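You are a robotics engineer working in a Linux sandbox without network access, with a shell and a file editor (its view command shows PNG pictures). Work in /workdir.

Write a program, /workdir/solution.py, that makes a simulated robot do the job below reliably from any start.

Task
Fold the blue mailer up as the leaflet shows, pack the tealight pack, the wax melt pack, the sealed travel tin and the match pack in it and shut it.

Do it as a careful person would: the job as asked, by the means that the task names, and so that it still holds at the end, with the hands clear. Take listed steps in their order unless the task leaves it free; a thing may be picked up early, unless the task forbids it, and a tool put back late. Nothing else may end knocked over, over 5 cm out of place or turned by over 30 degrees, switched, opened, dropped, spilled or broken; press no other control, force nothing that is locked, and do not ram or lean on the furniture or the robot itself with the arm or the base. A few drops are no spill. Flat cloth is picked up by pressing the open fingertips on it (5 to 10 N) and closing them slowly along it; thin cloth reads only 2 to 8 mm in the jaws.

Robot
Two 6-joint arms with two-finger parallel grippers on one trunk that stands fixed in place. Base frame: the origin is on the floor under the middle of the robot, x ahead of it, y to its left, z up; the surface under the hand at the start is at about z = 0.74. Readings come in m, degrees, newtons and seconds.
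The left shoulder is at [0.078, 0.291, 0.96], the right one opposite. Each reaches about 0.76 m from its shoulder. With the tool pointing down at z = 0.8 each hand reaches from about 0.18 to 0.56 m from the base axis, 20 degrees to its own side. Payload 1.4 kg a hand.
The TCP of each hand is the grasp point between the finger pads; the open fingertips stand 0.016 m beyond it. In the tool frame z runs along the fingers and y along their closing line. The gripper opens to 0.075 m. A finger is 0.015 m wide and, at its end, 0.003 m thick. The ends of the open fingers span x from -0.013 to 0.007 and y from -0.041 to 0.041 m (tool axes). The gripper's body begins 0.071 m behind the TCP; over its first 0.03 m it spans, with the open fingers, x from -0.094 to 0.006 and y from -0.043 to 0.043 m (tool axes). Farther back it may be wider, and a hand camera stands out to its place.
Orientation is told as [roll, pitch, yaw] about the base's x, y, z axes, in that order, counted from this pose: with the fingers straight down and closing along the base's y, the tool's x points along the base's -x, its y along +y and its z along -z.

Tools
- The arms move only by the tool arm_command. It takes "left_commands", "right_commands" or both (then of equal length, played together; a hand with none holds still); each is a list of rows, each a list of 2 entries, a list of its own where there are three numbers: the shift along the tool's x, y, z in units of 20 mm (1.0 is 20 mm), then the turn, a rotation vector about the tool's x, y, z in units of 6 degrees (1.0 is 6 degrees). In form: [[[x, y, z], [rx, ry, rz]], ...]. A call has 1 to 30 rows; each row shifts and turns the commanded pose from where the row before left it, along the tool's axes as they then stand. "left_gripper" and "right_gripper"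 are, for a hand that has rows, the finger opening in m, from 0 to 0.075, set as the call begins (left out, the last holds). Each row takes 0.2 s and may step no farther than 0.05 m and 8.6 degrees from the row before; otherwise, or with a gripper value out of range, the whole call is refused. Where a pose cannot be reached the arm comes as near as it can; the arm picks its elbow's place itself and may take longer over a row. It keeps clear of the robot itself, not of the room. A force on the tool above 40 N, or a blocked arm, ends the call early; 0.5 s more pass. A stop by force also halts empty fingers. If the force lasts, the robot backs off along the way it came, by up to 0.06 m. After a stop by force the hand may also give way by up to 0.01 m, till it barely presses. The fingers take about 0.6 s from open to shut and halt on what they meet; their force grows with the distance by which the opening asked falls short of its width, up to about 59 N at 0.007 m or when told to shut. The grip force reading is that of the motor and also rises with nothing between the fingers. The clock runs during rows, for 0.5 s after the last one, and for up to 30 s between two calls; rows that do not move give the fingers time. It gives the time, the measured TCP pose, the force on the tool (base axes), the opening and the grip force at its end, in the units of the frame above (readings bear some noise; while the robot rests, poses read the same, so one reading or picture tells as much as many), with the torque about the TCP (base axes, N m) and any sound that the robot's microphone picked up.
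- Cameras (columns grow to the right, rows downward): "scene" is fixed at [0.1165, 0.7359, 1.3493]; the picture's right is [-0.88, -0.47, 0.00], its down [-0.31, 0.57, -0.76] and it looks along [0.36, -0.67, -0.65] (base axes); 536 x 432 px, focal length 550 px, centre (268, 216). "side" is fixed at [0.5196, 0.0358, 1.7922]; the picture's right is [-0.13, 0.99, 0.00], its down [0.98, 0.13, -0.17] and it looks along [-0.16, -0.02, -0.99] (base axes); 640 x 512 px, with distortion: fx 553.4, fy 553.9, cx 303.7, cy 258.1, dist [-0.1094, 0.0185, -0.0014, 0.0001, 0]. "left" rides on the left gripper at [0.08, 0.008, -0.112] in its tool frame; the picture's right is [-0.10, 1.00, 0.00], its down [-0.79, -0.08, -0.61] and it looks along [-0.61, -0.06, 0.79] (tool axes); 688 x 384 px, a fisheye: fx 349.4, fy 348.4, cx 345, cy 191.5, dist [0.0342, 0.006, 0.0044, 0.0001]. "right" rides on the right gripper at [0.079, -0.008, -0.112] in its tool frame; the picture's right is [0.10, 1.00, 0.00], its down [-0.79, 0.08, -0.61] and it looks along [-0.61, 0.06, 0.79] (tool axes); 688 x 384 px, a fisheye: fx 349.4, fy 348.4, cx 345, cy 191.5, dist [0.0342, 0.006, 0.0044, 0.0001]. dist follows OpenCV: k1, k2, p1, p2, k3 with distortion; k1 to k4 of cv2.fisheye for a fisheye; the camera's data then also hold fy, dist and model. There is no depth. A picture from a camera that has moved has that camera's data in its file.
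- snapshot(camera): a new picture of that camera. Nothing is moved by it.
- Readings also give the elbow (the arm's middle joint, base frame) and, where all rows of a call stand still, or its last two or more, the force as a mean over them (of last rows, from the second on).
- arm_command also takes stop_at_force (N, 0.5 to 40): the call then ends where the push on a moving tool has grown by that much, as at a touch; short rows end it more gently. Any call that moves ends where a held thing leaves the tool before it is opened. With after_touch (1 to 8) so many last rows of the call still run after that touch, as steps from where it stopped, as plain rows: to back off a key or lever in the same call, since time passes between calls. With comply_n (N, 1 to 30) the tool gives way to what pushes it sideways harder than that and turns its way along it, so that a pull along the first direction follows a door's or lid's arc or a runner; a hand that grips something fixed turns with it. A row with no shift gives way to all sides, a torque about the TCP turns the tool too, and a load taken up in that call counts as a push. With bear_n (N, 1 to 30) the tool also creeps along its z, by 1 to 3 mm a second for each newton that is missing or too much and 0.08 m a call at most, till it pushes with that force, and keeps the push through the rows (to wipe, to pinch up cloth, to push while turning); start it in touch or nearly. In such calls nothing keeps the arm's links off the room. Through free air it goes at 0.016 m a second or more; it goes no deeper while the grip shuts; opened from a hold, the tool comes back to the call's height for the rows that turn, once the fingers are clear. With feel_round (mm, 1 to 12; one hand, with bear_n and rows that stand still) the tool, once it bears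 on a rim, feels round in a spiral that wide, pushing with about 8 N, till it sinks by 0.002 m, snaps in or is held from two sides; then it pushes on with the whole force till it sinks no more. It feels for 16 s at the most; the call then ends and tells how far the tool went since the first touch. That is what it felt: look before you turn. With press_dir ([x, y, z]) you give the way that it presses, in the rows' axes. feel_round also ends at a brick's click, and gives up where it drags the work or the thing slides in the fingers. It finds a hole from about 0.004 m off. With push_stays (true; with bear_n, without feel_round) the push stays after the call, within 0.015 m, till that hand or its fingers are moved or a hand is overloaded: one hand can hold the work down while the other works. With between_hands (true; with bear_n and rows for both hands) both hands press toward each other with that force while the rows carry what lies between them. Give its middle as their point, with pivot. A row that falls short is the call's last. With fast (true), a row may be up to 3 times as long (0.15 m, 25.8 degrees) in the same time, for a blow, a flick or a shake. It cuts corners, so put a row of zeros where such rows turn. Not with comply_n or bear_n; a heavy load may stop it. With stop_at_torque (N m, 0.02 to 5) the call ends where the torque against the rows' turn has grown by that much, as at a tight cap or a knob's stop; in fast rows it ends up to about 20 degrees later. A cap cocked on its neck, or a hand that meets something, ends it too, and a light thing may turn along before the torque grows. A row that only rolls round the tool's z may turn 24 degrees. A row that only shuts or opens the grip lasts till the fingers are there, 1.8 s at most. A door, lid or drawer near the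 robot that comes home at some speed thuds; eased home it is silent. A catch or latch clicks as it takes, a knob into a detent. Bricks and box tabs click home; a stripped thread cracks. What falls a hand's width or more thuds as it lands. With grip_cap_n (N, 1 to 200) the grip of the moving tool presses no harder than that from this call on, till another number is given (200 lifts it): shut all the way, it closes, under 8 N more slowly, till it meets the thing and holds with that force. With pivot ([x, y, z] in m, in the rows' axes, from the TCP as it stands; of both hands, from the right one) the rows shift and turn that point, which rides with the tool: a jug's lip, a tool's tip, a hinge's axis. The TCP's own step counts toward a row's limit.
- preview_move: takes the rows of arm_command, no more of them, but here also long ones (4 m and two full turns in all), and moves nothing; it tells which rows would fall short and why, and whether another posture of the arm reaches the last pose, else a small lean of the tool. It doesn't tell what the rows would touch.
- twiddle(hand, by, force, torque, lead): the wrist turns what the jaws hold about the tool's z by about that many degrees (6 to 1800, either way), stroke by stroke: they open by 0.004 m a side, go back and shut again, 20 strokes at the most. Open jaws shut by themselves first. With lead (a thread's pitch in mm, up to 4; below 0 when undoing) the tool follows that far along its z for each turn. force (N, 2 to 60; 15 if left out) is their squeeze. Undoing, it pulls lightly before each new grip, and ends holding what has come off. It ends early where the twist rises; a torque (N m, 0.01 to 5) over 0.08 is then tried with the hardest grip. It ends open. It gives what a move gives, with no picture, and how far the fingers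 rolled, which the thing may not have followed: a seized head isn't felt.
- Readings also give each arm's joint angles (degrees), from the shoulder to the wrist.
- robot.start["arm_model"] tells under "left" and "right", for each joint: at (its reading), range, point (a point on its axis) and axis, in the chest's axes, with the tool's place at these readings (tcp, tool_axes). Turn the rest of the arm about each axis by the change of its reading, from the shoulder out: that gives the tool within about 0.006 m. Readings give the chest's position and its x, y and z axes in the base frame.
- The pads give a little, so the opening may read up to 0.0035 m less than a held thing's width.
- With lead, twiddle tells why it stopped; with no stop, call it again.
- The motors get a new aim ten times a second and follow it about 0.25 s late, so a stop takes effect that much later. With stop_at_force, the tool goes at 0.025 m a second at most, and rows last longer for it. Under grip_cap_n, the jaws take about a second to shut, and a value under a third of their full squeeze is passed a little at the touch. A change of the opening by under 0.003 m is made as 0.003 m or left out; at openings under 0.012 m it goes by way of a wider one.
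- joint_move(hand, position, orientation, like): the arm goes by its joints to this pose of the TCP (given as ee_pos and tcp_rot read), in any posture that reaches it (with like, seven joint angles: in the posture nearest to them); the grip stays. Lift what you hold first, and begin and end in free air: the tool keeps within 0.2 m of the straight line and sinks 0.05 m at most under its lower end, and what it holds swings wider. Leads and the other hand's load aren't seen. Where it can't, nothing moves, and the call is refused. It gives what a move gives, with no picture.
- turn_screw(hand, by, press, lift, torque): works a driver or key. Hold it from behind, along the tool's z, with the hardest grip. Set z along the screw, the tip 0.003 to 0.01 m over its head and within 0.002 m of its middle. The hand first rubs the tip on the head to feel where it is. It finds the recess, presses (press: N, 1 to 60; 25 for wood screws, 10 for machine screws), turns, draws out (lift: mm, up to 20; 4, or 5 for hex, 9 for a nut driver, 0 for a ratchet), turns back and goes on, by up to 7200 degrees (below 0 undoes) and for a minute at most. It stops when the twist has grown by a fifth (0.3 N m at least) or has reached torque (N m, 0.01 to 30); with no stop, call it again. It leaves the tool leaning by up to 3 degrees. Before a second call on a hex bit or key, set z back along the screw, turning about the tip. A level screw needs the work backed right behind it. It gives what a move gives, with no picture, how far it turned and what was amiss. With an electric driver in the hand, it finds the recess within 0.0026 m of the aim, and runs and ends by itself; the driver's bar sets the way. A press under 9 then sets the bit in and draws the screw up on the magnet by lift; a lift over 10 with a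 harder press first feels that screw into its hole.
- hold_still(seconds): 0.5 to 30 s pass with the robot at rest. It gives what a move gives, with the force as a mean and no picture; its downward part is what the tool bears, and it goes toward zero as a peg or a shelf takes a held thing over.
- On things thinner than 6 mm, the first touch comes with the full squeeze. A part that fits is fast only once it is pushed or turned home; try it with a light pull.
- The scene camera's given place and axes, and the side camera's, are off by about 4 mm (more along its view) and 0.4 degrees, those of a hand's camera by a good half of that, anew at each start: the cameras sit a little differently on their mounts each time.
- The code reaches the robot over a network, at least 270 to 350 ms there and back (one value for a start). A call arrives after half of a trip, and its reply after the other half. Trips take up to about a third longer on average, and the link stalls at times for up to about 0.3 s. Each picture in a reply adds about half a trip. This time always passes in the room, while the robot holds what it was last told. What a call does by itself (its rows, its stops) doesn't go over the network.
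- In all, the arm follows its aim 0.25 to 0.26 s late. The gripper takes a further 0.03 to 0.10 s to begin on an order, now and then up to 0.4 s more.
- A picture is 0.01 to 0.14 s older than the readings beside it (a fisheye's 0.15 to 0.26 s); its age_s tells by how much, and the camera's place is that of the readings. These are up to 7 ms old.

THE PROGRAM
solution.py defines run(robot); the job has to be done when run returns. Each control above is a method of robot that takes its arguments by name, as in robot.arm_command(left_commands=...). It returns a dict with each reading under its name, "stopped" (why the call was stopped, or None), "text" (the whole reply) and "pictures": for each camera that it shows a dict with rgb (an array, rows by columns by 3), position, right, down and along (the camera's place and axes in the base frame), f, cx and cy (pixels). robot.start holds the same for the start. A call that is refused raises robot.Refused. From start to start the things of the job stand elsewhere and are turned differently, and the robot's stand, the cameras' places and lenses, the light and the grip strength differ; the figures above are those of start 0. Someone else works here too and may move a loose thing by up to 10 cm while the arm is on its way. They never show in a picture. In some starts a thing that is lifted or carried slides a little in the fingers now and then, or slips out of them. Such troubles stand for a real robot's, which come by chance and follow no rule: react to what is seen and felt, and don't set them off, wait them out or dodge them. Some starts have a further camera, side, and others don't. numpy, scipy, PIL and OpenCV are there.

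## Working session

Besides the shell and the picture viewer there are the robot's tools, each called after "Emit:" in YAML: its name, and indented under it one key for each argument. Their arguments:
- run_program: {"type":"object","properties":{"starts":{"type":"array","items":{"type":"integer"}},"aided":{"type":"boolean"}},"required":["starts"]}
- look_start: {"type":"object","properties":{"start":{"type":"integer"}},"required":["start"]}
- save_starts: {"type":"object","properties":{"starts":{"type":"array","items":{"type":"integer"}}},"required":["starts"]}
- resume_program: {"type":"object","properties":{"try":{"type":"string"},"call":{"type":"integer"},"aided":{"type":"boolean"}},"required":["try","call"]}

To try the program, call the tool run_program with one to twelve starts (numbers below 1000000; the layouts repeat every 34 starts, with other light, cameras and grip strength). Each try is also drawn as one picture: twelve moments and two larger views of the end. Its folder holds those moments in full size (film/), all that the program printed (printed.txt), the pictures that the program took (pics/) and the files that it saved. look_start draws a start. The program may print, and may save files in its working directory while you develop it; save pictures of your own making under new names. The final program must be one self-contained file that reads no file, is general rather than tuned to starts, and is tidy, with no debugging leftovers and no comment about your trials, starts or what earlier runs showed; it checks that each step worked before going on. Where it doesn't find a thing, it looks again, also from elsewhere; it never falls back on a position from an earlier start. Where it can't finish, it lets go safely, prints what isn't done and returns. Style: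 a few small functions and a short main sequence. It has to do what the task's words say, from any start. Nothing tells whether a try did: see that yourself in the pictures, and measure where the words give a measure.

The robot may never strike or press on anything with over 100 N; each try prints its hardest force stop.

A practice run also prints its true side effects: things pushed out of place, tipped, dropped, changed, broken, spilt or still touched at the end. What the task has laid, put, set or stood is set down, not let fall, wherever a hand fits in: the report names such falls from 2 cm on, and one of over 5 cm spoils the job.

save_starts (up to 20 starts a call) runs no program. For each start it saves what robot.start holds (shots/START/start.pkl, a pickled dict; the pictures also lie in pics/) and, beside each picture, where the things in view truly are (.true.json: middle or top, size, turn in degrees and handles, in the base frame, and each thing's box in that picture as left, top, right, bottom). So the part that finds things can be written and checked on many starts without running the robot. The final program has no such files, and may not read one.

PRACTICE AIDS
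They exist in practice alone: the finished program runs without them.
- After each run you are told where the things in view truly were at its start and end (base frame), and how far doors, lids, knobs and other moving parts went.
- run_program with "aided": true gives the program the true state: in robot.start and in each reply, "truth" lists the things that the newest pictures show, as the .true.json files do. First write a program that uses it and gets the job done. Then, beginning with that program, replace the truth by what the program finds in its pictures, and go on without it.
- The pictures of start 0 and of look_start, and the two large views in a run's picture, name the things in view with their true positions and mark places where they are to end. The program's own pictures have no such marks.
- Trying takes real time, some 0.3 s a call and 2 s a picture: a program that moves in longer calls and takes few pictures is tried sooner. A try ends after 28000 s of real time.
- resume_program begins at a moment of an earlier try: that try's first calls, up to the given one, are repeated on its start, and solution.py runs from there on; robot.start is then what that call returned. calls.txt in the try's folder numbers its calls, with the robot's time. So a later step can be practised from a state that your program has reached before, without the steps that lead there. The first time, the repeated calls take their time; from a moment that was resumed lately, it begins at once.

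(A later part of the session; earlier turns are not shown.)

```bash
cd /workdir && cat src/lid.py src/main.py
```

```text
from pack import *

SIDE_ON = 70


def at_lid(job, lid=0, back=0, press=0):
    """A hand that takes the lid and its flat wing from the side."""
    tilt = turn(X, lid)
    axes = tilt @ aim(-90, -SIDE_ON, 0)
    return job.spot(job.on_panel('lid', (-67, 150, 1), lid=lid) - back * axes[:, 2], axes, force=-press * tilt @ Z)


def at_tuck(job, lid, tuck, aside=0):
    """A hand that takes the tuck flap by its edge."""
    return job.spot(job.on_panel('tuck', (20 + aside, 255 + aside / 6, 1), lid=lid, tuck=tuck), turn(X, lid + tuck) @ aim(90, 30, 0))


def clamp_lid(job):
    job.help([at_lid(job, job.angle('lid'), 85)], grip=50, **TRAVEL)
    job.look(0.008)
    job.help([at_lid(job, job.angle('lid'))])
    job.expect(lid=0)
    job.holding, job.braced = at_lid(job), True
    job.help([job.holding], grip=0, wait=3)
    job.check_pinch(job.helper, 'lid')
    job.bear(7)


def fold_wing(job):
    """Sweeps a wing round and squeezes it onto the lid, till it stays folded."""
    arc = Arc(job, 'wing', (118, 164, -2), aim(90, SIDE_ON, 0), pad=31)
    for _ in range(3):
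        if job.worker in job.folded:
            return
        start = np.clip(job.angle('wing'), 0, 90) - 38
        job.work([arc.spot(start, shift=(60, -10, 5))], grip=62, **TRAVEL)
        job.look()
        job.work([arc.spot(start), arc.spot(start + 18)])
        job.sweep(arc, start + 23, 130, 3.5)
        job.work([job.spot(arc.at(132) * (1, 0, 1) + (0, 57, 0), arc.axes)], grip=0, wait=3)
        squeezed = 3.7 < job.rig.hands[job.worker].opening() < 12
        job.work([arc.spot(135)], grip=62, wait=1)
        job.work([arc.spot(a) for a in (116, 97, 78)] + [arc.spot(78, shift=-70 * arc.axes[:, 2])], step=0.015)
        job.expect(8, wing=90) if squeezed else job.expect(30, wing=10)
        job.look()
        if squeezed and job.angle('wing') > 75:
            job.folded.add(job.worker)
    if job.worker not in job.folded:
        raise Failed('a wing of the lid does not stay folded')


def take_tuck(job):
    job.doubt(15, 'tuck')
    job.work([job.spot((200, 20, 190), aim(90, 50, 0)), at_tuck(job, job.angle('lid'), job.angle('tuck'), 90)], grip=56, **TRAVEL)
    job.look()
    spot = at_tuck(job, job.angle('lid'), job.angle('tuck'))
    job.work([spot], step=0.015)
    job.work([spot], grip=0, wait=3)
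    job.check_pinch(job.worker, 'tuck')


def twist_tuck(job):
    """Turns the pinched tuck flap forward, while the clamped lid leans back to spare the wrist."""
    def go(*ends):
        stages = np.linspace(*ends, 6)[1:]
        job.rig.move(**{job.worker: [at_tuck(job, *s) for s in stages], job.helper: [at_lid(job, s[0], press=5) for s in stages]}, step=0.01)
    go((0, job.angle('tuck')), (-26, 104))
    job.rig.pause(5)
    if job.lag(at_tuck(job, -26, 104)) > 20:
        raise Failed('the tuck flap does not fold')
    go((-26, 104), (0, 58))
    job.expect(3, lid=0, tuck=58)
    job.folded.add('tuck')


def change_hands(job):
    """The hand on the tuck flap holds the mailer from now on."""
    clamp, hold = job.holding, at_tuck(job, job.angle('lid'), job.angle('tuck'))
    job.holding = None
    job.sides(job.helper)
    if clamp:
        job.work([clamp[0]], grip=62, wait=2)
        job.work([clamp[0] @ pose(-0.085 * Z)])
    job.holding, job.braced = hold, True
    job.bear(7)


def let_tuck_go(job):
    T, job.holding, job.braced = job.holding[0], None, False
    job.help([T], step=0.012)
    job.help([T], grip=36, wait=2)
    job.help([T @ pose(-0.07 * Z), job.spot((-200, -40, 170), aim(-60, -30, 0))], deg=8)
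    job.doubt(8, 'tuck')


def fold_flaps(job):
    """Folds one wing and the tuck flap while the other, flat wing is held; then that wing, while the tuck flap is held."""
    face_robot(job)
    job.sides('R')
    if 'tuck' not in job.folded:
        clamp_lid(job)
        fold_wing(job)
    take_tuck(job)
    if 'tuck' not in job.folded:
        twist_tuck(job)
    change_hands(job)
    fold_wing(job)
    let_tuck_go(job)


def steady(job):
    """Lays the helping hand's closed fingers across a side wall's ridge, and presses the mailer down by it. Gives their way off."""
    point, axes = np.array([-80, -51, 60.0]), aim(0, -SIDE_ON, 0)
    job.doubt(6, 'lid', 'tuck')
    job.hover(point + (-45, 0, 30), axes, 0)
    job.holding = job.spot(point, axes, force=-7 * Z)
    job.help([job.spot(point + (-8, 0, 10), axes), job.holding], step=0.012)
    job.look(0.002)
    return [job.spot(point + way, axes) for way in ((0, 0, 3), (-25, 0, 8), (-90, 0, 30))]


def open_lid(job):
    """Swings a lid that hangs half shut right back, with the open jaws astride its tuck flap."""
    lid, aside = job.angle('lid'), (70, -15, 20)
    arc = Arc(job, 'lid', (56, 264, 1), lambda a: turn(Z, -20) @ turn(X, 0.8 * a - 16) @ aim(0, 64, 0), 'tuck')
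    job.work([arc.spot(lid, shift=aside)], grip=34, **TRAVEL)
    job.work([arc.spot(a) for a in np.linspace(lid, -35, 7)], step=0.012, wait=8)
    job.work([arc.spot(-15), arc.spot(0), arc.spot(0, shift=aside)])
    job.expect(15, lid=5)
    job.doubt(8, 'tuck')
    job.look(0.002)


def wedge(job, lid, tuck, opening, inward=0.0, closing=0.0, deeper=0.0):
    """Open jaws astride the crease between the lid and its tuck flap, pushing toward the lid's hinge and round it."""
    tilt = turn(X, max(0, lid + tuck / 2 - 90))
    front = job.on_panel('tuck', (0, 268, -1), lid=lid, tuck=tuck) - deeper * tilt @ Z
    return job.spot(front, tilt @ aim(90, 35, 0), (4, opening / 2), turn(X, lid) @ (0, -closing, -inward))


def felt_lid(job):
    """The angles of the lid and its tuck flap, from where the fingertips stand on them."""
    half = job.rig.hands[job.worker].opening() / 2
    lid = Arc(job, 'lid', (0, 195, -1), None, pad=(4, -half)).felt(50)[0]
    return lid, Arc(job, 'tuck', (0, 268, -1), None, pad=(4, half), lid=lid).felt(115)[0]


def on_lid(job, lid, down=0.0, above=0.0, opening=64, tilt=0):
    """The back finger on the lid's top."""
    return job.spot(job.on_panel('lid', (0, 195, -1), lid=lid) + above * Z, turn(X, tilt) @ aim(90, 35, 0), (4, -opening / 2), -down * Z)


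def bring_lid_down(job):
    """Folds the tuck flap under between the open jaws, and leads it in behind the front wall."""
    job.work([job.spot((190, -20, 190), aim(90, 40, 0))], grip=45, **TRAVEL)
    way_off = steady(job)
    if job.angle('lid') > 20:
        open_lid(job)
    lid, tuck = job.angle('lid'), job.angle('tuck')
    job.work([job.spot((150, 30, 235), aim(90, 45, 0)), wedge(job, lid, tuck, 45, deeper=-28)], grip=45, **TRAVEL)
    job.work([wedge(job, lid, tuck, 45, deeper=-10), wedge(job, lid, tuck, 45, 1), wedge(job, max(lid + 5, 3), 85, 45, 4),
              wedge(job, max(lid + 8, 15), 108, 45, 5)], step=0.008)
    closing, deeper = 0.3, 0.0
    for goal in (20, 24, 28, 31, 34, 39, 45, 52, 58, 64, 69, 72):
        if goal > 50 and job.holding:
            job.holding = None
            job.help(way_off, step=0.015)
        opening, fold = (45, 113) if goal < 30 else (40, 120)
        inward = np.interp(goal, (35, 52), (4.5 + 0.3 * deeper, 2 + 0.1 * deeper))
        job.work([wedge(job, goal, fold, opening, inward, closing, deeper)], grip=opening, step=0.005)
        lid, tuck = felt_lid(job)
        closing = np.clip(closing + 0.09 * (goal - lid), -2, 4)
        deeper = np.clip(deeper + 0.35 * (fold - tuck), -6, 12)
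    job.work([on_lid(job, lid, 4, 0, 40, tilt) for lid, tilt in ((73, 36), (76, 18), (78, 0))], step=0.006)


def press_lid(job):
    """Presses the lid home with one finger. Tells whether it went all the way down."""
    job.work([on_lid(job, 78, 4)], grip=64, step=0.008)
    lid = felt_lid(job)[0]
    if lid > 62:
        job.work([on_lid(job, 90, 4), on_lid(job, 90, 12)], step=0.008, wait=10)
        lid = felt_lid(job)[0]
    job.work([on_lid(job, a) for a in np.linspace(lid, min(lid, 60), 3)] + [on_lid(job, min(lid, 60), above=80)], step=0.008)
    return lid > 88.5


def shut_lid(job):
    job.sides('L')
    if job.angle('lid') < 72:
        bring_lid_down(job)
    else:
        job.fly({job.worker: job.spot((0, -45, 150), aim(90, 35, 0))[0]}, 64)
    down = press_lid(job)
    job.expect(6, lid=88) if down else job.expect(25, lid=70)
    job.expect(15, tuck=80, wingL=90, wingR=90)
    job.park()
    views = job.look(0.015, ('left', 'right', *job.rig.fixed))
    shut = frames_of(job.belief.place(), dict(job.belief.angles(), back=90, lid=90, tuck=90, wingL=90, wingR=90))
    if not down or job.angle('lid') < 84 or sum(overhang(view(job.belief.x), shut) for _, view in views[:2]) > 0.025:
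        raise Failed('the lid does not stay shut')
from lid import *

STEPS = survey, lay_out, raise_back, raise_front, fold_ears, fold_sides, pack_items, fold_flaps, shut_lid


def regain(job, before):
    """After a mishap: finds the mailer anew, with the folds in doubt that were being worked on."""
    job.expect(0.05, base=0)
    for name, angle in list(job.belief.angles().items())[1:]:
        job.belief.loosen(name, 25 if abs(angle - before[name]) > 4 and name[-1] not in job.latched else 3)
    job.doubt(0 if job.latched else 6, 'back', 'lid')
    job.look(0.015, ('left', 'right', *job.rig.fixed))


def attempt(job, step, tries=4):
    """Does a step, and begins it anew where it has failed."""
    before = job.belief.angles()
    for k in range(tries):
        job.rig.mishaps = k
        try:
            if k and job.room:
                regain(job, before)
            return step(job)
        except (Failed, job.rig.robot.Refused):
            with suppress(Failed):
                put_back(job)
            job.withdraw()
            if k == tries - 1:
                raise


def run(robot):
    job = Job(Rig(robot))
    for k, step in enumerate(STEPS):
        try:
            attempt(job, step)
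        except (Failed, robot.Refused) as why:
            print('Stopped: %s. Not done: %s.' % (why, ', '.join(s.__name__.replace('_', ' ') for s in STEPS[k:])))
            return
```

```bash
cd /workdir && grep -n 'shut_lid\|press_lid\|WITHDRAW' runs/083_start93/log.txt | tail -50 | cut -c1-260; ls runs/083_start93; tail -30 runs/083_start93/printed.txt | cut -c1-250
```

```text
486: 905.0 c511 ===== shut_lid
487: 906.7 c512   shut_lid/bring_lid_down  | L 190 -16 189 e -0 4 -1 F 0.5 -0.0 0.6 w44.7
492: 918.4 c521   shut_lid/bring_lid_down  | L -1 65 229 e 3 4 2 F -0.3 0.6 -0.8 w44.7 | R -93 -44 60 e -11 7 0 F 8.2 0.8 -8.7 w0.0
493: 922.1 c522   shut_lid/bring_lid_down  | L 3 19 147 e 6 -3 -8 F -0.4 2.9 -3.6 w44.9 | R -90 -50 60 e -9 0 0 F 7.0 0.9 -8.5 w0.0
494: 923.3 c523   shut_lid/bring_lid_down  | L 3 13 141 e 6 -3 -6 F -0.7 3.0 -3.7 w44.9 | R -90 -50 60 e -9 0 0 F 7.0 0.9 -8.5 w0.0
496: 924.3 c524   shut_lid/bring_lid_down  | L 2 8 138 e 5 -2 -5 F -0.6 3.1 -3.4 w44.9 | R -90 -50 61 e -9 0 1 F 6.8 0.6 -8.6 w0.0
498: 925.4 c525   shut_lid/bring_lid_down  | L 2 4 134 e 5 -1 -4 F -0.6 3.1 -3.4 w44.9 | R -90 -50 60 e -9 -0 0 F 7.0 0.6 -8.7 w0.0
500: 926.6 c526   shut_lid/bring_lid_down  | L 4 -1 126 e 7 -4 -6 F -0.3 3.3 -3.0 w40.0 | R -90 -51 61 e -9 -0 1 F 6.7 0.3 -8.7 w0.0
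502: 927.6 c527   shut_lid/bring_lid_down  | L 4 -2 124 e 7 -0 -5 F -0.6 3.8 -3.0 w40.0 | R -90 -52 60 e -9 -2 0 F 6.6 0.3 -9.0 w0.0
504: 928.8 c528   shut_lid/bring_lid_down  | L 2 -2 122 e 5 6 -1 F -0.4 3.0 -2.3 w40.0 | R -90 -53 61 e -8 -3 1 F 6.0 0.1 -9.6 w0.0
506: 930.5 c529   shut_lid/bring_lid_down  | L 1 -6 118 e 5 8 0 F -0.4 2.0 -1.3 w40.0 | R -90 -53 60 e -8 -3 0 F 6.2 0.6 -9.3 w0.0
508: 933.3 c530   shut_lid/bring_lid_down  | R -172 -51 91 e -2 -0 1 F 0.9 0.4 -1.0 w0.0
509: 934.9 c531   shut_lid/bring_lid_down  | L 1 -14 111 e 4 8 0 F 0.4 0.5 -0.3 w40.0
511: 936.5 c532   shut_lid/bring_lid_down  | L 0 -19 102 e 4 7 1 F 0.5 0.0 -0.2 w40.3
513: 938.0 c533   shut_lid/bring_lid_down  | L -0 -24 95 e 3 6 2 F -0.3 0.3 -1.4 w40.3
515: 939.4 c534   shut_lid/bring_lid_down  | L 1 -27 85 e 4 6 0 F 0.8 -1.1 -0.3 w40.5
517: 940.6 c535   shut_lid/bring_lid_down  | L -1 -30 79 e 3 4 -0 F 0.5 -1.1 -0.6 w40.5
519: 940.6 c536 !! shut_lid/bring_lid_down stopped in row 7 (left hand): the held thing left the tool; the commanded pose is now the measured one
520: 944.7 c537   shut_lid/bring_lid_down  | L 3 -41 75 e 6 -5 -6 F -0.2 -0.3 -2.7 w39.8
521: 945.9 c538   shut_lid/press_lid  | L 1 -46 75 e 4 2 -6 F 1.2 -0.7 -1.3 w64.0
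523: 950.3 c539   shut_lid/press_lid  | L -1 -47 72 e 2 3 7 F -3.0 0.4 -16.1 w63.8
525: 956.3 c540   shut_lid/press_lid  | L -2 -39 175 e 2 -1 -9 F 0.9 -0.0 2.8 w63.8
527: 959.7 c545 #163 LOOK attempt/shut_lid n559 ag0.97 at 409 12 268 err -6 -6 -1 lid=83(82) tuck=85(96) 1.2s
528: 959.7 c545 !! WITHDRAW the lid does not stay shut
535: 974.0 c555   shut_lid/fly  | L 3 -45 151 e 3 -0 1 F -0.6 0.1 -0.7 w63.8
536: 977.2 c556   shut_lid/press_lid  | L 6 -60 77 e 10 -11 -3 F -2.6 1.2 -5.9 w63.8
538: 981.6 c557   shut_lid/press_lid  | L 5 -60 76 e 9 -9 12 F -6.2 2.2 -21.4 w63.6
540: 987.2 c558   shut_lid/press_lid  | L -2 -40 180 e 1 -1 -3 F 0.3 -0.0 0.7 w63.8
542: 990.8 c563 #172 LOOK attempt/shut_lid n553 ag0.97 at 410 12 268 tuck=84(96) 1.1s
543: 990.8 c563 !! WITHDRAW the lid does not stay shut
550:1005.0 c573   shut_lid/fly  | L 2 -46 151 e 2 -1 1 F -0.5 0.0 -0.6 w63.8
551:1008.0 c574   shut_lid/press_lid  | L 9 -60 72 e 12 -12 -8 F -1.3 0.6 -3.5 w63.8
553:1012.5 c575   shut_lid/press_lid  | L 7 -62 62 e 11 -11 -2 F -2.9 0.6 -14.6 w63.8
555:1018.3 c576   shut_lid/press_lid  | L -2 -40 178 e 1 -1 -5 F 0.6 -0.3 1.5 w63.8
557:1021.8 c581 #181 LOOK attempt/shut_lid n551 ag0.98 at 413 8 268 lid=88(92) tuck=82(88) 1.6s
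calls.txt
film
film.png
log.txt
log_001.pkl
log_002.pkl
log_003.pkl
log_004.pkl
log_005.pkl
log_006.pkl
log_007.pkl
log_008.pkl
log_009.pkl
log_010.pkl
log_011.pkl
log_012.pkl
log_013.pkl
log_014.pkl
log_015.pkl
log_016.pkl
log_017.pkl
log_018.pkl
log_019.pkl
log_020.pkl
log_021.pkl
log_022.pkl
log_023.pkl
log_024.pkl
log_025.pkl
log_026.pkl
log_027.pkl
log_028.pkl
log_029.pkl
log_030.pkl
log_031.pkl
log_032.pkl
log_033.pkl
log_034.pkl
log_035.pkl
log_036.pkl
log_037.pkl
log_038.pkl
log_039.pkl
log_040.pkl
log_041.pkl
log_042.pkl
log_043.pkl
log_044.pkl
log_045.pkl
log_046.pkl
log_047.pkl
log_048.pkl
log_049.pkl
log_050.pkl
log_051.pkl
log_052.pkl
log_053.pkl
log_054.pkl
log_055.pkl
log_056.pkl
log_057.pkl
log_058.pkl
log_059.pkl
log_060.pkl
log_061.pkl
log_062.pkl
log_063.pkl
log_064.pkl
log_065.pkl
log_066.pkl
log_067.pkl
log_068.pkl
log_069.pkl
log_070.pkl
log_071.pkl
log_072.pkl
log_073.pkl
log_074.pkl
log_075.pkl
log_076.pkl
log_077.pkl
log_078.pkl
log_079.pkl
log_080.pkl
log_081.pkl
log_082.pkl
log_083.pkl
log_084.pkl
log_085.pkl
log_086.pkl
log_087.pkl
log_088.pkl
log_089.pkl
log_090.pkl
log_091.pkl
log_092.pkl
log_093.pkl
log_094.pkl
log_095.pkl
log_096.pkl
log_097.pkl
log_098.pkl
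log_099.pkl
log_100.pkl
log_101.pkl
log_102.pkl
log_103.pkl
log_104.pkl
log_105.pkl
log_106.pkl
log_107.pkl
log_108.pkl
log_109.pkl
log_110.pkl
log_111.pkl
log_112.pkl
log_113.pkl
log_114.pkl
log_115.pkl
log_116.pkl
log_117.pkl
log_118.pkl
log_119.pkl
log_120.pkl
log_121.pkl
log_122.pkl
log_123.pkl
log_124.pkl
log_125.pkl
log_126.pkl
log_127.pkl
log_128.pkl
log_129.pkl
log_130.pkl
log_131.pkl
log_132.pkl
log_133.pkl
log_134.pkl
log_135.pkl
log_136.pkl
log_137.pkl
log_138.pkl
log_139.pkl
log_140.pkl
log_141.pkl
log_142.pkl
log_143.pkl
log_144.pkl
log_145.pkl
log_146.pkl
log_147.pkl
log_148.pkl
log_149.pkl
log_150.pkl
log_151.pkl
log_152.pkl
log_153.pkl
log_154.pkl
log_155.pkl
log_156.pkl
log_157.pkl
log_158.pkl
log_159.pkl
log_160.pkl
log_161.pkl
log_162.pkl
log_163.pkl
log_164.pkl
log_165.pkl
log_166.pkl
log_167.pkl
log_168.pkl
log_169.pkl
log_170.pkl
log_171.pkl
log_172.pkl
log_173.pkl
log_174.pkl
log_175.pkl
log_176.pkl
log_177.pkl
log_178.pkl
log_179.pkl
log_180.pkl
log_181.pkl
log_182.pkl
log_183.pkl
log_184.pkl
pics
printed.txt
solution.py
state_fold_ears_c159.pkl
state_fold_flaps_c437.pkl
state_fold_sides_c240.pkl
state_lay_out_c30.pkl
state_pack_items_c327.pkl
state_raise_back_c67.pkl
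state_raise_front_c134.pkl
state_shut_lid_c511.pkl
states.pkl
retry at 960 c545: the lid does not stay shut
retry at 991 c563: the lid does not stay shut
END 1021.8
```

```bash
cd /workdir && cat src/pack.py; cat tools/inbox.py; cat src/dev.py
```

```text
from sides import *

BERTHS = {'tealight pack': (22, 22, 30, -15), 'wax melt pack': (24, 24, -19, 4), TIN: (58, 42, 28, -15), 'match pack': (55, 39, -25, 4)}
ENTRY = aim(90, 0, -20)


def in_mailer(job, name):
    """Whether the hand's camera shows the item's colour on the mailer's floor."""
    pic = job.rig.view(NAME[SIDE[name]])[1](job.belief.x)
    floor = np.array([(x, y, 15) for x in range(-76, 77, 4) for y in range(-52, 57, 4)]) / 1000
    return sample(item_mask(pic['rgb'], name), project(pic, apply(job.belief.place(), floor))[None]).sum() > 20


def gate(job, height):
    return job.spot((175, -35, height), aim(90, 0, -12))


def berth_item(job, name):
    """Brings the held item down, and slides it up to its neighbour: the lid's wings need room along the side walls."""
    out, x, y, lean = BERTHS[name]
    floor, axes = 6 + ITEMS[name][1] / 2 * np.sin(np.radians(abs(lean))), aim(90, 0, lean)
    job.work([job.spot((out, y, floor + 22), axes)], step=0.008)
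    job.work([job.spot((out, y, floor + 8), axes)], step=0.008)
    berth = job.spot((x, y, floor), axes)[0]
    set_down(job, name, berth)
    ease_grip(job, name, berth)
    job.work([job.spot((x, y, floor + 22), axes), job.spot((x, y * 0.4, 45), ENTRY), job.spot((x, y * 0.4, 85), ENTRY)], step=0.012)


def lower_into_mailer(job, name):
    """Lowers the held item near the middle, with the hand leant away from the lid."""
    y = BERTHS[name][2] * 0.4
    for x in 57 - ITEMS[name][0] / 2 - np.array([0, 8, 16]):
        job.work([job.spot((x, y, 85), ENTRY)])
        job.look(0.006, (NAME[job.worker], 'scene'))
        job.work([job.spot((x, y, 36), ENTRY)], step=0.012)
        if job.feel(job.worker)[0][2] < 46:
            return berth_item(job, name)
    raise Failed('the %s catches on a wall' % name)


def pack_item(job, name):
    if pick(job, name, upright=True) is None:
        put_aside(job, name, work_space(job))
        return False
    job.work([raised(job.rig.hands[job.worker].true(), 40)])
    job.fly({job.worker: gate(job, 45)[0]})
    job.work([gate(job, 85)])
    if holds(job, name):
        lower_into_mailer(job, name)
    job.rig.send({}, grip={job.worker: 75}, wait=2, grip_cap_n=200)
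    done = in_mailer(job, name)
    job.work([gate(job, 85)], **TRAVEL)
    if not done:
        seek_items(job, [name])
    return done


def pack_items(job):
    face_robot(job)
    for name in ITEMS:
        job.sides(SIDE[name])
        for _ in range(4):
            if name not in job.packed:
                job.park(job.helper)
                if pack_item(job, name):
                    job.packed.add(name)
                    job.items[name] = job.belief.get('place')
        if name not in job.packed:
            raise Failed('the %s does not get into the mailer' % name)
    job.park()
    job.look(0.008)
"""inbox.py RUN[.START]: true places of the packed items in the mailer's frame, whenever they change"""
import sys,re; sys.path.insert(0,'/workdir/tools')
from logs import *
from see import *
run,_,st=sys.argv[1].partition('.')
for d in sorted(glob.glob('/workdir/runs/%03d_start%s'%(int(run),st or '*'))):
    last={}; o=''; m=None; tilt=0
    for f in sorted(glob.glob(d+'/log_*.pkl'))[85:]:
        L=pickle.load(open(f,'rb')); T={t['name']:t for t in L['truth'] or []}
        if 'blue mailer' not in T: continue
        m=T['blue mailer']; tilt=max(tilt,m['tilt'])
        if m['tilt']>3: continue
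        a=np.radians(m['yaw']); ch=''
        for n in ITEMS:
            if n in T:
                p=apply(np.linalg.inv(lying([*m['centre'][:2],a])),T[n]['centre'])*1000
                if abs(p[0])<90 and abs(p[1])<60 and (n not in last or abs(p-last[n]).max()>3.5):
                    last[n]=p; ch+=' %s(%.0f,%.0f,%.0f;%.0f)'%(n[:3],*p,(T[n]['yaw']-m['yaw']+90)%180-90)
        if ch: o+=' #%s %s:%s'%(f[-7:-4],L['tag'].split('/')[-1][:9],ch)
    print(d.split('_')[-1],'tilt',tilt,o)
from main import *
import pickle, time, sys, traceback, glob
np.set_printoptions(precision=4, suppress=True, linewidth=200)
SHORT = {'front wall': 'front', 'back wall': 'back', 'lid': 'lid', 'tuck flap': 'tuck'}
for _s, _n in (('L', 'left'), ('R', 'right')):
    for _k, _v in {'front ear': 'fear', 'back ear': 'bear', 'outer wall': 'outer', 'wall top': 'top', 'inner wall': 'inner', 'lid wing': 'wing'}.items():
        SHORT[_n + ' ' + _k] = _v + _s
class DEV:
    n = 0; calls = 0; truth = {}; fresh = {}; seen = {}; job = None; file = None; matched = 0; stop = None; resume = None; start = None; peeks = (); experiment = None; call = None; retry = False; cams = ('scene',)
def caller():
    f, o = sys._getframe(1), []
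    while f:
        n = f.f_code.co_name
        if n not in ('work', 'help', 'move', 'send', 'play', 'run', 'dev_run', 'go', '<listcomp>', '<lambda>', 'view', 'arm_command', 'snapshot', 'look', 'joint_move', 'odd') and not n.startswith('dev_'):
            o.append(n)
        f = f.f_back
        if len(o) == 2 or f is None or f.f_code.co_name == 'dev_run': break
    return '/'.join(o[::-1])
def log(*a):
    print('%6.1f c%d' % (DEV.job.rig.last['clock'] if DEV.job else 0, DEV.calls), *a, file=DEV.file, flush=True)
class Spy:
    def __init__(s, robot): s.robot, s.start, s.Refused = robot, robot.start, robot.Refused
    def odd(s, r):
        DEV.calls += 1
        odd = [l for l in r['text'].split('\n') if not l.startswith(('clock', 'left_', 'right_', 'chest', 'stopped')) and 'joints allow' not in l and 'stops so far' not in l]
        if odd or r['stopped']: log('!!', caller(), r['stopped'] or '', *odd)
        return r
    def arm_command(s, **k): return s.odd(s.robot.arm_command(**k))
    def joint_move(s, **k): log('joint_move'); return s.odd(s.robot.joint_move(**k))
    def hold_still(s, **k): return s.odd(s.robot.hold_still(**k))
    def snapshot(s, camera):
        r = s.robot.snapshot(camera=camera); DEV.n += 1; DEV.calls += 1
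        now = {t['name']: t for t in r.get('truth') or []}; DEV.truth.update(now); DEV.fresh.update(now)
        pic, rig = r['pictures'][camera], DEV.job.rig
        hand = next((h for h in rig.hands.values() if h.name == camera), None)
        p = hand.view(pic)(rig.belief.x) if hand else pic
        pickle.dump(dict(tag=caller(), cam=camera, pic=dict(p, rgb=cv2.imencode('.png', pic['rgb'][..., ::-1], [cv2.IMWRITE_PNG_COMPRESSION, 1])[1]), raw={k: v for k, v in pic.items() if k != 'rgb'},
                         q=hand and hand.bent(camera_pose(pic) @ np.linalg.inv(hand.mount)), truth=r.get('truth'), true={h: H.true() for h, H in rig.hands.items()},
                         w={h: H.reading('grip_width') for h, H in rig.hands.items()}, x=rig.belief.x.copy(), cov=rig.belief.cov.copy(), clock=rig.last['clock']), open('log_%03d.pkl' % DEV.n, 'wb'))
        return r
def true_angles(T): return {SHORT[k[12:]]: t['now'] for k, t in T.items() if k[12:] in SHORT and 'now' in t}
def versus(job, everything=False):
    B, T = job.belief, DEV.fresh; DEV.fresh = {}; A, p = true_angles(T), B.get('place')
    o = 'at %.0f %.0f %.0f' % (p[0] * 1000, p[1] * 1000, np.degrees(p[2]))
    if 'blue mailer' in T:
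        m = T['blue mailer']; o += ' err %.0f %.0f %.0f' % (*(p[:2] - m['centre'][:2]) * 1000, (np.degrees(p[2]) - m['yaw'] + 180) % 360 - 180) + (' TILT%s' % m['tilt'] if m['tilt'] > 1 else '')
    for f, v in B.angles().items():
        t = A.get(f, v)
        if (f in A or everything > 1) and ((abs(t - v) > 4 and everything != 1) or abs(t - DEV.seen.get(f, 0)) > 2.5 or (everything > 1 and abs(t) > 2)):
            o += ' %s=%.0f(%s)' % (f, v, '%.0f' % t if f in A else '?'); DEV.seen[f] = t
    return o
def wrap(owner, name, after):
    plain = owner[name] if isinstance(owner, dict) else getattr(owner, name)
    def dev_hook(*a, **k):
        t = time.process_time(); r = plain(*a, **k); after(r, time.process_time() - t, *a, **k); return r
    if isinstance(owner, dict): owner[name] = dev_hook
    else: setattr(owner, name, dev_hook)
def dev_update(r, t, B, views, *a):
    DEV.matched = r
    if caller().split('/')[-1] in ('calibrate', 'seek_mailer'): log('#%d' % DEV.n, caller(), 'n%d ag%.2f' % (r, B.agreement(views)), versus(DEV.job))
def dev_look(r, t, job, *a, **k): log('#%d LOOK' % DEV.n, caller(), 'n%d ag%.2f' % (DEV.matched, job.belief.agreement(r)), versus(job), '%.1fs' % t)
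def dev_move(r, t, rig, **k):
    job, o = DEV.job, ''
    for h in 'LR':
        if h in k:
            p, F = job.feel(h); g = k[h][-1] if isinstance(k[h], list) else k[h]; g = g[0] if isinstance(g, tuple) else g
            e = np.linalg.inv(job.frame())[:3, :3] @ (apply(rig.hands[h].true(), TIP) - apply(g, TIP)) * 1000
            o += ' | %s %.0f %.0f %.0f e %.0f %.0f %.0f F %.1f %.1f %.1f w%.1f' % (h, *p, *e, *F, rig.hands[h].opening())
    log(' ', caller(), o); save_state(job, None)
    if caller().split('/')[-1] in DEV.peeks: peek(job, cams=DEV.cams)
def dev_note(r, t, job, views, names, *a):
    o = ''
    for n in names:
        T = DEV.fresh.get(n); p = job.items.get(n)
        o += ' | %s ' % n[:6] + ('%.0f %.0f %.0f' % (p[0] * 1000, p[1] * 1000, np.degrees(p[2])) if n in r else 'unseen')
        if T: o += ' err %.0f %.0f %.0f' % (*(p[:2] - T['centre'][:2]) * 1000, (np.degrees(p[2]) - T['yaw'] + 90) % 180 - 90) if n in r else ' (in view at %s)' % T['centre']
    DEV.fresh = {}; log('#%d ITEM' % DEV.n, caller(), o)
def dev_felt(r, t, arc, near):
    if arc.axes is not None: log('    felt %s %.0f>%.1f T%.1f' % (arc.crease, near, *r))
def dev_wedge(r, t, job): log('    wedge lid %.0f tuck %.0f' % r)
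wrap(globals(), 'felt_lid', dev_wedge)
def dev_pause(r, t, rig, s):
    if 'pause' in DEV.peeks: peek(DEV.job, 'paused', DEV.cams)
wrap(Rig, 'pause', dev_pause); wrap(Belief, 'update', dev_update); wrap(Job, 'look', dev_look); wrap(Rig, 'move', dev_move); wrap(globals(), 'note_items', dev_note); wrap(Arc, 'felt', dev_felt)
def dev_withdraw(job, plain=Job.withdraw):
    why = str(sys.exc_info()[1])[:70]; log('!! WITHDRAW', why); print('retry at %.0f c%d:' % (job.rig.last['clock'], DEV.calls), why); peek(job, 'failed', ('scene',)); plain(job)
Job.withdraw = dev_withdraw
def peek(job, tag='', cams=('scene', 'left', 'right')):
    for c in cams: job.rig.view(c)
    o = versus(job, 2 if tag in ('end', 'failed') else 1); log('#%d PEEK' % DEV.n, tag, o); return o
def save_state(job, k):
    rig = job.rig
    S = dict(k=k, clock=rig.last['clock'], calls=DEV.calls, x=rig.belief.x, cov=rig.belief.cov, fixed=rig.fixed, job={a: b for a, b in job.__dict__.items() if a not in ('rig', 'belief', 'room')}, room=job.room and job.room.__dict__,
             ee=np.r_[rig.last['left_ee_pos'], rig.last['right_ee_pos']], H={h: (H.cmd, H.mount, H.shift, H.kin.__dict__) for h, H in rig.hands.items()})
    if k: pickle.dump(S, open('state_%s_c%d.pkl' % (k, DEV.calls), 'wb'))
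    else:
        with open('states.pkl', 'ab') as f: pickle.dump(S, f)
def stream(f):
    with open(f, 'rb') as f:
        while f.peek(1): yield pickle.load(f)
def upgrade(x, cov):
    if len(x) < len(Belief().x):
        x, cov = np.insert(x, 3, 0), np.insert(np.insert(cov, 3, 0, 0), 3, 0, 1); cov[3, 3] = 0.0025
    return x, cov
def load_state(robot):
    ee = np.r_[robot.start['left_ee_pos'], robot.start['right_ee_pos']]
    files = glob.glob('/workdir/runs/%s*/%s' % (DEV.resume or '', 'states.pkl' if DEV.experiment else 'state_*_c*.pkl'))
    S = min((S for f in files for S in stream(f)), key=lambda S: abs(S['clock'] - robot.start['clock']) * 0.0002 + abs(ee - S['ee']).sum() if DEV.call is None else abs(S['calls'] - DEV.call))
    rig = Rig.__new__(Rig); rig.robot, rig.last, rig.belief, rig.fixed, rig.clicks, rig.hands, rig.mishaps = robot, robot.start, Belief(), S['fixed'], 0, {}, 0
    rig.belief.x, rig.belief.cov = upgrade(S['x'], S['cov'])
    for h, (cmd, mount, shift, kin) in S['H'].items():
        H = rig.hands[h] = Hand.__new__(Hand); H.rig, H.name, H.cmd, H.mount, H.shift = rig, NAME[h], cmd, mount, shift
        H.kin = Kin.__new__(Kin); H.kin.__dict__.update(kin)
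    job = Job(rig); job.__dict__.update(S['job']); job.room = Room.__new__(Room); job.room.__dict__.update(S['room']); DEV.calls = S['calls']
    print('resumed', S['k'], S['calls'], 'clock', S['clock'], robot.start['clock'], 'ee off %.4f' % abs(ee - S['ee']).max())
    return job, S['k'] and [s.__name__ for s in STEPS].index(S['k'])
def dev_run(robot):
    DEV.file = open('log.txt', 'w'); robot = Spy(robot)
    job, first = load_state(robot) if robot.start['clock'] > 1 else (Job(Rig(robot)), 0)
    DEV.job = job; steps = [DEV.experiment] if DEV.experiment and robot.start['clock'] > 1 else STEPS[first:]
    for step in steps:
        if step in STEPS[1:]: save_state(job, step.__name__)
        log('=====', step.__name__)
        try:
            attempt(job, step) if DEV.retry else step(job)
        except (Failed, robot.Refused) as why:
            log('FAILED', why); print('FAILED in', step.__name__, 'at', job.rig.last['clock'], str(why)[:90]); peek(job, 'failed'); return
        except Exception:
            print(traceback.format_exc()[-900:]); log(traceback.format_exc()); return
        if step.__name__ == DEV.stop: break
    if step in STEPS[:-1]: save_state(job, STEPS[STEPS.index(step) + 1].__name__)
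    print('END', job.rig.last['clock']); peek(job, 'end')
run = dev_run
```

```bash
cd /workdir && awk '/===== pack_items/,/===== fold_flaps/' runs/083_start93/log.txt | cut -c1-200 | grep -v 'fly\|park' | head -120
```

```text
 586.7 c327 ===== pack_items
 596.8 c330 #106 ITEM pick/come_over  | tealig 551 325 -40 err -1 -4 0
 598.7 c332 #107 ITEM pick/come_over  | tealig 550 327 -40 err -2 -2 -0
 601.4 c333   put_aside/pick  | L 326 164 3 e 4 -1 -1 F -0.1 0.4 -0.0 w68.0
 605.7 c334   put_aside/pick  | L 326 167 2 e 3 1 -1 F -0.1 0.4 0.1 w41.1
 607.0 c335   pack_item/put_aside  | L 325 163 36 e -0 -4 -7 F -0.2 -0.1 1.9 w41.1
 611.9 c337   put_aside/set_down  | L 324 50 2 e 1 -3 -0 F 0.2 0.6 -2.8 w41.1
 613.5 c338   put_aside/ease_grip  | L 324 51 1 e 1 -2 -2 F 0.1 -0.1 0.9 w50.2
 615.1 c339   pack_item/put_aside  | L 317 37 64 e 1 -3 -7 F 0.1 -0.9 3.7 w50.2
 616.7 c341 #108 ITEM pack_item/put_aside  | tealig 438 324 29 err -3 -4 -1 | wax me 369 399 -13 err -2 -4 1
 619.8 c344 #109 ITEM pick/come_over  | tealig 437 325 29 err -4 -3 -1
 622.4 c345   pack_item/pick  | L 323 52 4 e -0 1 1 F -0.0 0.2 -0.5 w68.0
 626.6 c346   pack_item/pick  | L 322 50 1 e -1 -1 -2 F 0.2 0.1 1.0 w41.1
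 627.9 c347   pack_items/pack_item  | L 320 47 35 e -2 -3 -7 F 0.2 -0.1 3.2 w41.1
 633.8 c349   pack_items/pack_item  | L 175 -36 82 e 0 -1 -3 F -0.2 -0.0 1.8 w41.1
 636.4 c350   pack_item/lower_into_mailer  | L 16 12 84 e 0 -0 -1 F 0.2 0.3 0.4 w41.1
 636.4 c352 #111 LOOK pack_item/lower_into_mailer n178 ag0.99 at 393 1 270 err -5 -6 0 back=89(89) 0.5s
 639.7 c353   pack_item/lower_into_mailer  | L 14 11 38 e -2 -1 2 F 0.1 1.4 -1.2 w41.1
 641.1 c354   lower_into_mailer/berth_item  | L 18 30 35 e -4 -0 2 F 0.2 0.7 -0.8 w41.1
 642.3 c355   lower_into_mailer/berth_item  | L 20 31 21 e -2 1 1 F -0.1 0.7 -0.8 w41.1
 644.2 c356   berth_item/set_down  | L 22 26 11 e -0 -4 -1 F -0.1 1.6 -3.0 w41.1
 645.8 c357   berth_item/ease_grip  | L 22 27 11 e 0 -3 -1 F -0.2 1.0 -0.4 w50.2
 648.2 c358   lower_into_mailer/berth_item  | L 24 11 78 e 2 -1 -7 F -0.1 -0.8 2.5 w50.2
 652.1 c361   pack_items/pack_item  | L 176 -35 82 e 1 -0 -3 F -0.4 -0.3 1.7 w75.0
 657.0 c364 #113 ITEM pick/come_over  | wax me 365 400 -14 err -6 -3 0
 659.6 c365   pack_item/pick  | L 398 -25 6 e -1 0 3 F 0.4 0.3 -2.1 w66.0
 663.8 c366   pack_item/pick  | L 398 -27 5 e -2 -1 1 F 0.2 0.2 -0.8 w39.2
 665.2 c367   pack_items/pack_item  | L 396 -30 40 e -1 -3 -4 F -0.3 0.2 2.5 w39.2
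 670.2 c369   pack_items/pack_item  | L 176 -36 81 e 1 -1 -4 F -0.1 -0.4 2.3 w39.2
 672.8 c370   pack_item/lower_into_mailer  | L 22 -8 85 e 3 -0 0 F 0.0 0.6 0.0 w39.2
 672.8 c372 #115 LOOK pack_item/lower_into_mailer n234 ag0.99 at 406 3 277 err -4 -6 0 0.5s
 676.1 c373   pack_item/lower_into_mailer  | L 20 -8 35 e 1 -1 -1 F -0.3 0.8 -0.1 w39.2
 677.7 c374   lower_into_mailer/berth_item  | L 20 -18 31 e -4 1 2 F 0.4 0.1 -0.6 w39.2
 678.9 c375   lower_into_mailer/berth_item  | L 23 -19 19 e -1 -0 3 F -0.0 0.2 -1.3 w39.2
 680.5 c376   berth_item/set_down  | L 22 -19 18 e -2 -0 10 F -0.1 1.1 -6.3 w39.2
 682.1 c377   berth_item/ease_grip  | L 22 -19 18 e -2 0 10 F 0.0 0.8 -3.7 w48.2
 685.0 c378   lower_into_mailer/berth_item  | L 28 -6 79 e 4 2 -6 F -0.4 -0.6 2.3 w48.2
 688.9 c381   pack_items/pack_item  | L 175 -36 82 e -0 -1 -3 F -0.4 -0.3 1.3 w75.0
 695.4 c384 #117 ITEM pick/come_over  | sealed 628 -193 11 err -6 -7 -14
 698.2 c385   put_aside/pick  | R 225 199 6 e 4 0 2 F 0.1 -0.8 0.1 w75.0
 702.4 c386   put_aside/pick  | R 224 197 2 e 3 -1 -2 F 0.2 -0.5 0.5 w49.5
 703.7 c387   pack_item/put_aside  | R 227 194 36 e 2 -3 -6 F 0.2 -0.5 1.3 w49.5
 708.3 c389   put_aside/set_down  | R 324 88 2 e 2 -6 -0 F 0.3 1.1 -3.5 w49.5
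 709.9 c390   put_aside/ease_grip  | R 326 92 3 e 4 -2 1 F 0.1 0.2 -0.5 w58.3
 711.6 c391   pack_item/put_aside  | R 332 65 64 e 3 -1 -2 F -0.0 -0.4 0.9 w58.3
 713.2 c393 #118 ITEM pack_item/put_aside  | sealed 534 -308 2 err -7 -9 -11 | match  unseen (in view at [0.445, -0.302, 0.748])
 717.1 c396 #119 ITEM pick/come_over  | sealed 533 -307 13 err -8 -8 -0
 719.9 c397   pack_item/pick  | R 327 88 8 e 2 -0 5 F 0.7 -0.2 -0.8 w75.0
 724.1 c398   pack_item/pick  | R 328 86 4 e 3 -2 1 F 0.1 0.0 0.1 w49.7
 725.5 c399   pack_items/pack_item  | R 330 83 38 e 3 -4 -7 F -0.5 -0.4 2.2 w49.7
 729.6 c401   pack_items/pack_item  | R 178 -38 81 e 3 -3 -4 F 0.1 -0.5 2.2 w49.7
 732.1 c402   pack_item/lower_into_mailer  | R 34 9 86 e 2 -2 1 F 0.6 0.5 -0.3 w49.7
 732.1 c404 #121 LOOK pack_item/lower_into_mailer n79 ag0.95 at 410 1 283 err -10 -8 -2 lid=5(1) 0.5s
 735.1 c405   pack_item/lower_into_mailer  | R 34 9 40 e 2 -3 4 F 0.5 1.2 -1.6 w49.7
 736.9 c406   lower_into_mailer/berth_item  | R 59 25 37 e 1 -3 3 F 0.6 0.1 -0.7 w49.7
 738.1 c407   lower_into_mailer/berth_item  | R 60 25 23 e 2 -3 2 F 0.3 0.6 -0.9 w49.7
 740.3 c408   berth_item/set_down  | R 46 23 12 e 4 -5 -0 F 0.5 0.7 -2.6 w49.7
 741.9 c409   berth_item/ease_grip  | R 46 25 13 e 4 -3 0 F 0.3 0.2 -0.0 w58.7
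 744.3 c410   lower_into_mailer/berth_item  | R 45 10 82 e 3 -1 -3 F 0.4 -0.5 1.3 w58.7
 748.3 c413   pack_items/pack_item  | R 181 -33 86 e 6 2 1 F -0.1 -0.1 0.2 w74.8
 753.4 c416 #123 ITEM pick/come_over  | match  434 -309 1 err -11 -7 1
 756.0 c417   pack_item/pick  | R 310 -49 7 e 4 0 3 F 0.1 0.2 -1.4 w61.6
 760.2 c418   pack_item/pick  | R 310 -49 5 e 3 -0 2 F 0.2 0.2 -0.9 w35.0
 761.6 c419   pack_items/pack_item  | R 312 -54 41 e 2 -4 -5 F 0.1 0.3 2.0 w35.0
 766.9 c421   pack_items/pack_item  | R 177 -38 82 e 2 -3 -3 F 0.2 -0.5 1.5 w35.0
 769.3 c422   pack_item/lower_into_mailer  | R 32 -10 88 e 3 0 3 F 0.6 0.6 -0.6 w35.0
 769.3 c424 #125 LOOK pack_item/lower_into_mailer n79 ag0.99 at 417 4 285 err -6 -7 -1 0.4s
 772.4 c425   pack_item/lower_into_mailer  | R 30 -12 39 e 1 -2 3 F 0.6 0.6 -1.2 w35.0
 774.2 c426   lower_into_mailer/berth_item  | R 54 -27 34 e -1 -2 4 F 0.6 -0.2 -0.9 w35.0
 775.5 c427   lower_into_mailer/berth_item  | R 54 -25 33 e -1 -0 18 F 1.0 0.7 -5.6 w35.0
 777.7 c428   berth_item/set_down  | R 51 -26 33 e 12 -1 26 F -0.1 1.5 -10.3 w35.0
 779.3 c429   berth_item/ease_grip  | R 43 -23 24 e 4 2 17 F 0.5 0.2 -4.8 w44.0
 782.3 c430   lower_into_mailer/berth_item  | R 43 -13 81 e 4 -3 -4 F 0.1 -0.3 1.3 w44.0
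 786.0 c433   pack_items/pack_item  | R 177 -34 85 e 2 1 -0 F -0.1 -0.1 0.5 w75.0
 789.7 c437 #129 LOOK attempt/pack_items n319 ag0.95 at 414 5 285 err -9 -6 -1 lid=5(0) 0.8s
 789.7 c437 ===== fold_flaps
```

```bash
cd /workdir && cat src/items.py
```

```text
from fold import *

SIDE = {'tealight pack': 'L', 'wax melt pack': 'L', TIN: 'R', 'match pack': 'R'}
LOOKOUTS = (0.29, 0.28, 2), (0.45, 0.27, -5), (0.33, 0.42, 4), (0.26, 0.16, 14), (0.5, 0.4, -14), (0.42, 0.1, -10)
SOFT_GRIP = 12


def note_items(job, views, names, limit=0.04):
    """Notes where those of the items lie that show clearly. Gives their names."""
    pics, seen = [view(job.belief.x) for _, view in views], []
    for name in names:
        known = job.items.get(name)
        fits = [fit for pic in pics for fit in find_item(pic, name, known) if fit[0] < limit]
        if fits:
            job.items[name] = min(fits, key=lambda fit: fit[0] + (0 if known is None else 0.3 * np.linalg.norm(fit[1][:2] - known[:2])))[1]
            seen.append(name)
    return seen


def seek_items(job, names):
    """Looks for the items from one lookout after another."""
    missing = list(names)
    for x, y, pitch in LOOKOUTS:
        if not missing:
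            return
        sides = sorted({SIDE[name] for name in missing})
        goals = {s: pose([x, -SIGN[s] * y, 0.93], turn(Y, pitch) @ DOWN) for s in sides}
        if job.clearances(goals.values()).min() < 0.025:
            continue
        job.fly(goals, 75)
        for side in sides:
            seen = note_items(job, [job.rig.view(NAME[side])], [name for name in missing if SIDE[name] == side])
            missing = [name for name in missing if name not in seen]
    seen = missing and note_items(job, [job.rig.view(camera) for camera in (*job.rig.fixed, 'left', 'right')], missing, 0.07)
    if len(seen) < len(missing):
        raise Failed('the %s is nowhere to be seen' % next(name for name in missing if name not in seen))


def footprint(name, place):
    return apply(lying(place), item_points(name))[::2, :2]


def neighbours(job, name):
    return np.vstack([footprint(other, place) for other, place in job.items.items() if other != name])


def gap(points, others):
    return np.linalg.norm(points[:, None] - others[None], axis=2).min()


def grasp_of(job, name, place, upright=False, margin=0.005):
    """The plainest pose, with the width between the jaws, in which a hand can close round an item; or None."""
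    side, (length, width, _) = SIDE[name], ITEMS[name]
    skews = (0, 30, -30, 60, -60, 90) if name == TIN else (0,) if upright else (0, 15, -15, 28, -28) + (90, 75, 105) * (length < 60)
    leans = [(0, 0)] if upright else [(a, b) for a in (0, -12, 12, -24, 24, -36, -45) for b in (0, -9, 9)]
    others, options = neighbours(job, name), []
    for skew, (lean, tilt) in product(skews, leans):
        askew = skew * (name != TIN)
        spin = ((30 if name == TIN else SIGN[side] * np.degrees(place[2])) + skew + 60) % 180 - 60
        R = turn(Z, SIGN[side] * spin) @ turn(Y, lean) @ turn(X, tilt) @ DOWN
        T = pose(np.array([*place[:2], TABLE + 0.011 + 0.0004 * abs(tilt)]) - 0.008 * R[:, 2], R)
        span = length if askew > 60 else width / np.cos(np.radians(askew))
        crowded = gap(apply(T, np.outer((-1, 1), (span / 2000 + 0.018) * Y))[:, :2], others) < 0.02
        options.append((abs(lean) + 3 * abs(tilt) + 1.5 * min(abs(askew), 10 + abs(askew - 90)) + 30 * crowded, T, span))
    for _, T, span in sorted(options, key=lambda option: option[0]):
        way = T, T @ pose(-0.07 * Z)
        if job.room.admits(T) and all(map(job.rig.hands[side].reaches, way)) and job.clearances(way).min() > margin:
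            return T, span


def come_over(job, name, upright):
    """Brings a hand over an item till its camera shows it lying under the jaws. Gives the grasp."""
    side = SIDE[name]
    for limit in (0.05, 0.05, 0.06, 0.08, 0.1, 0.12):
        before = job.items[name]
        grasp = grasp_of(job, name, before, upright)
        if grasp is None:
            return None
        job.fly({side: grasp[0] @ pose(-0.07 * Z)}, 75)
        if not note_items(job, [job.rig.view(NAME[side])], [name], limit):
            seek_items(job, [name])
            continue
        change = job.items[name] - before
        change[2] = 0 if name == TIN else (change[2] + np.pi / 2) % np.pi - np.pi / 2
        T = lying(before + change) @ np.linalg.inv(lying(before)) @ grasp[0]
        if np.linalg.norm(change[:2]) < 0.012 and abs(change[2]) < 0.15 and job.rig.hands[side].reaches(T, spare=-0.007):
            return T, grasp[1]
    raise Failed('the %s does not come into view under the hand' % name)


def pick(job, name, upright=False):
    """Takes an item with a light grip. Gives its pose in the hand, or None if there is no way to grasp it."""
    side = SIDE[name]
    for _ in range(4):
        grasp = come_over(job, name, upright)
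        if grasp is None:
            return None
        T, width = grasp
        job.rig.move(**{side: [T @ pose(-0.03 * Z), T]}, grip={side: min(75, width + 26)}, step=0.015, wait=1)
        if apart(job.rig.hands[side].true(), T)[0] < 0.012:
            job.rig.move(**{side: T}, grip={side: 0}, grip_cap_n=SOFT_GRIP, wait=7)
            held = np.linalg.inv(job.rig.hands[side].true()) @ lying(job.items[name])
            held[1, 3] = -0.0105 * held[1, 2]
            if holds(job, name):
                job.carried = name, T
                return held
            job.rig.move(**{side: T}, grip={side: 75}, grip_cap_n=200, wait=2)
        job.rig.move(**{side: T @ pose(-0.07 * Z)})
    raise Failed('the %s does not come into the jaws' % name)


def holds(job, name):
    return ITEMS[name][1] - 6 < job.rig.hands[SIDE[name]].opening() < 62


def set_down(job, name, T):
    """Lowers the held item till it stands. Tells whether it has got down as far as T."""
    job.rig.move(**{SIDE[name]: [raised(T, 8), (T, -2.5 * Z, T[:3, 3])]}, step=0.008, wait=1)
    return job.rig.hands[SIDE[name]].true()[2, 3] - T[2, 3] < 0.01


def ease_grip(job, name, T):
    side, job.carried = SIDE[name], None
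    job.rig.move(**{side: T}, grip={side: min(75, max(job.rig.hands[side].opening(), ITEMS[name][1] - 2) + 9)}, grip_cap_n=200, wait=3)


def put_back(job):
    """After a mishap: sets an item that is still in the jaws down where it was taken from."""
    if job.carried and holds(job, job.carried[0]):
        name, T = job.carried
        side, now = SIDE[name], job.rig.hands[SIDE[name]].true()
        job.rig.move(**{side: raised(now, max(0, 1000 * (TABLE + 0.1 - now[2, 3])))}, step=0.012)
        job.fly({side: raised(T, 40)})
        set_down(job, name, T)
        ease_grip(job, name, T)


def free_spots(job, name, busy):
    """Places for an item, clear of the busy points and of the other items, the handiest first."""
    room, side = job.room, -SIGN[SIDE[name]]
    edge = room.left if side > 0 else room.right
    others = neighbours(job, name)
    spots = [np.array([x, edge - side * inward, yaw]) for x in np.arange(max(0.27, room.near + 0.045), 0.6, 0.02)
             for inward in np.arange(0, 0.16, 0.02) for yaw in (0, 0.5, -0.5, 1.0, -1.0, 1.57)]
    for spot in sorted(spots, key=lambda p: np.hypot(p[0] - 0.43, p[1] - side * 0.33) + 0.02 * abs(p[2])):
        outline = footprint(name, spot)
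        if gap(outline, others) > 0.035 and not in_the_way(outline, busy) and grasp_of(job, name, spot, True, 0.03):
            yield spot


def in_the_way(outline, busy):
    return (np.linalg.norm(outline[:, None] - busy[None, :, :2], axis=2) < busy[:, 2]).any()


def put_aside(job, name, busy):
    """Moves an item to a free spot on its side of the table."""
    side, hand = SIDE[name], job.rig.hands[SIDE[name]]
    held = None if next(free_spots(job, name, busy), None) is None else pick(job, name)
    if held is None:
        return
    start = goal = hand.true()
    for _ in range(3):
        job.rig.move(**{side: raised(goal, 40)})
        goals = (lying(spot + [0, 0, half]) @ np.linalg.inv(held) for spot in free_spots(job, name, busy) for half in (0, np.pi))
        goal = next((T for T in goals if -60 < spin_of(side, T) < 120 and all(map(hand.reaches, (T, raised(T, 40), T @ pose(-0.07 * Z))))), start)
        job.fly({side: raised(goal, 40)})
        if not holds(job, name) or set_down(job, name, goal):
            break
        busy = np.vstack([busy, (*goal[:2, 3], 0.05)])
    if holds(job, name):
        job.items[name] = place_of(goal @ held)
        ease_grip(job, name, goal)
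    job.rig.move(**{side: goal @ pose(-0.07 * Z)}, grip_cap_n=200)
    job.rig.send({}, grip={side: 75}, wait=2)
    if name not in note_items(job, [job.rig.view(NAME[side])], [other for other in ITEMS if SIDE[other] == side and other not in job.packed], 0.04):
        seek_items(job, [name])


def spin_of(side, T):
    """How far a hand's camera is turned from the robot toward that hand's own side."""
    return SIGN[side] * np.degrees(np.arctan2(-T[0, 1], T[1, 1]))


def place_of(T):
    return np.array([T[0, 3], T[1, 3], np.arctan2(T[1, 0], T[0, 0])])


def clear_table(job, busy):
    """Puts aside the items that lie in the way; busy holds discs (x, y, radius)."""
    for _ in range(3):
        for name in sorted(ITEMS, key=lambda name: -abs(job.items[name][1])):
            if in_the_way(footprint(name, job.items[name]), busy):
                put_aside(job, name, busy)
                job.park(SIDE[name])
```

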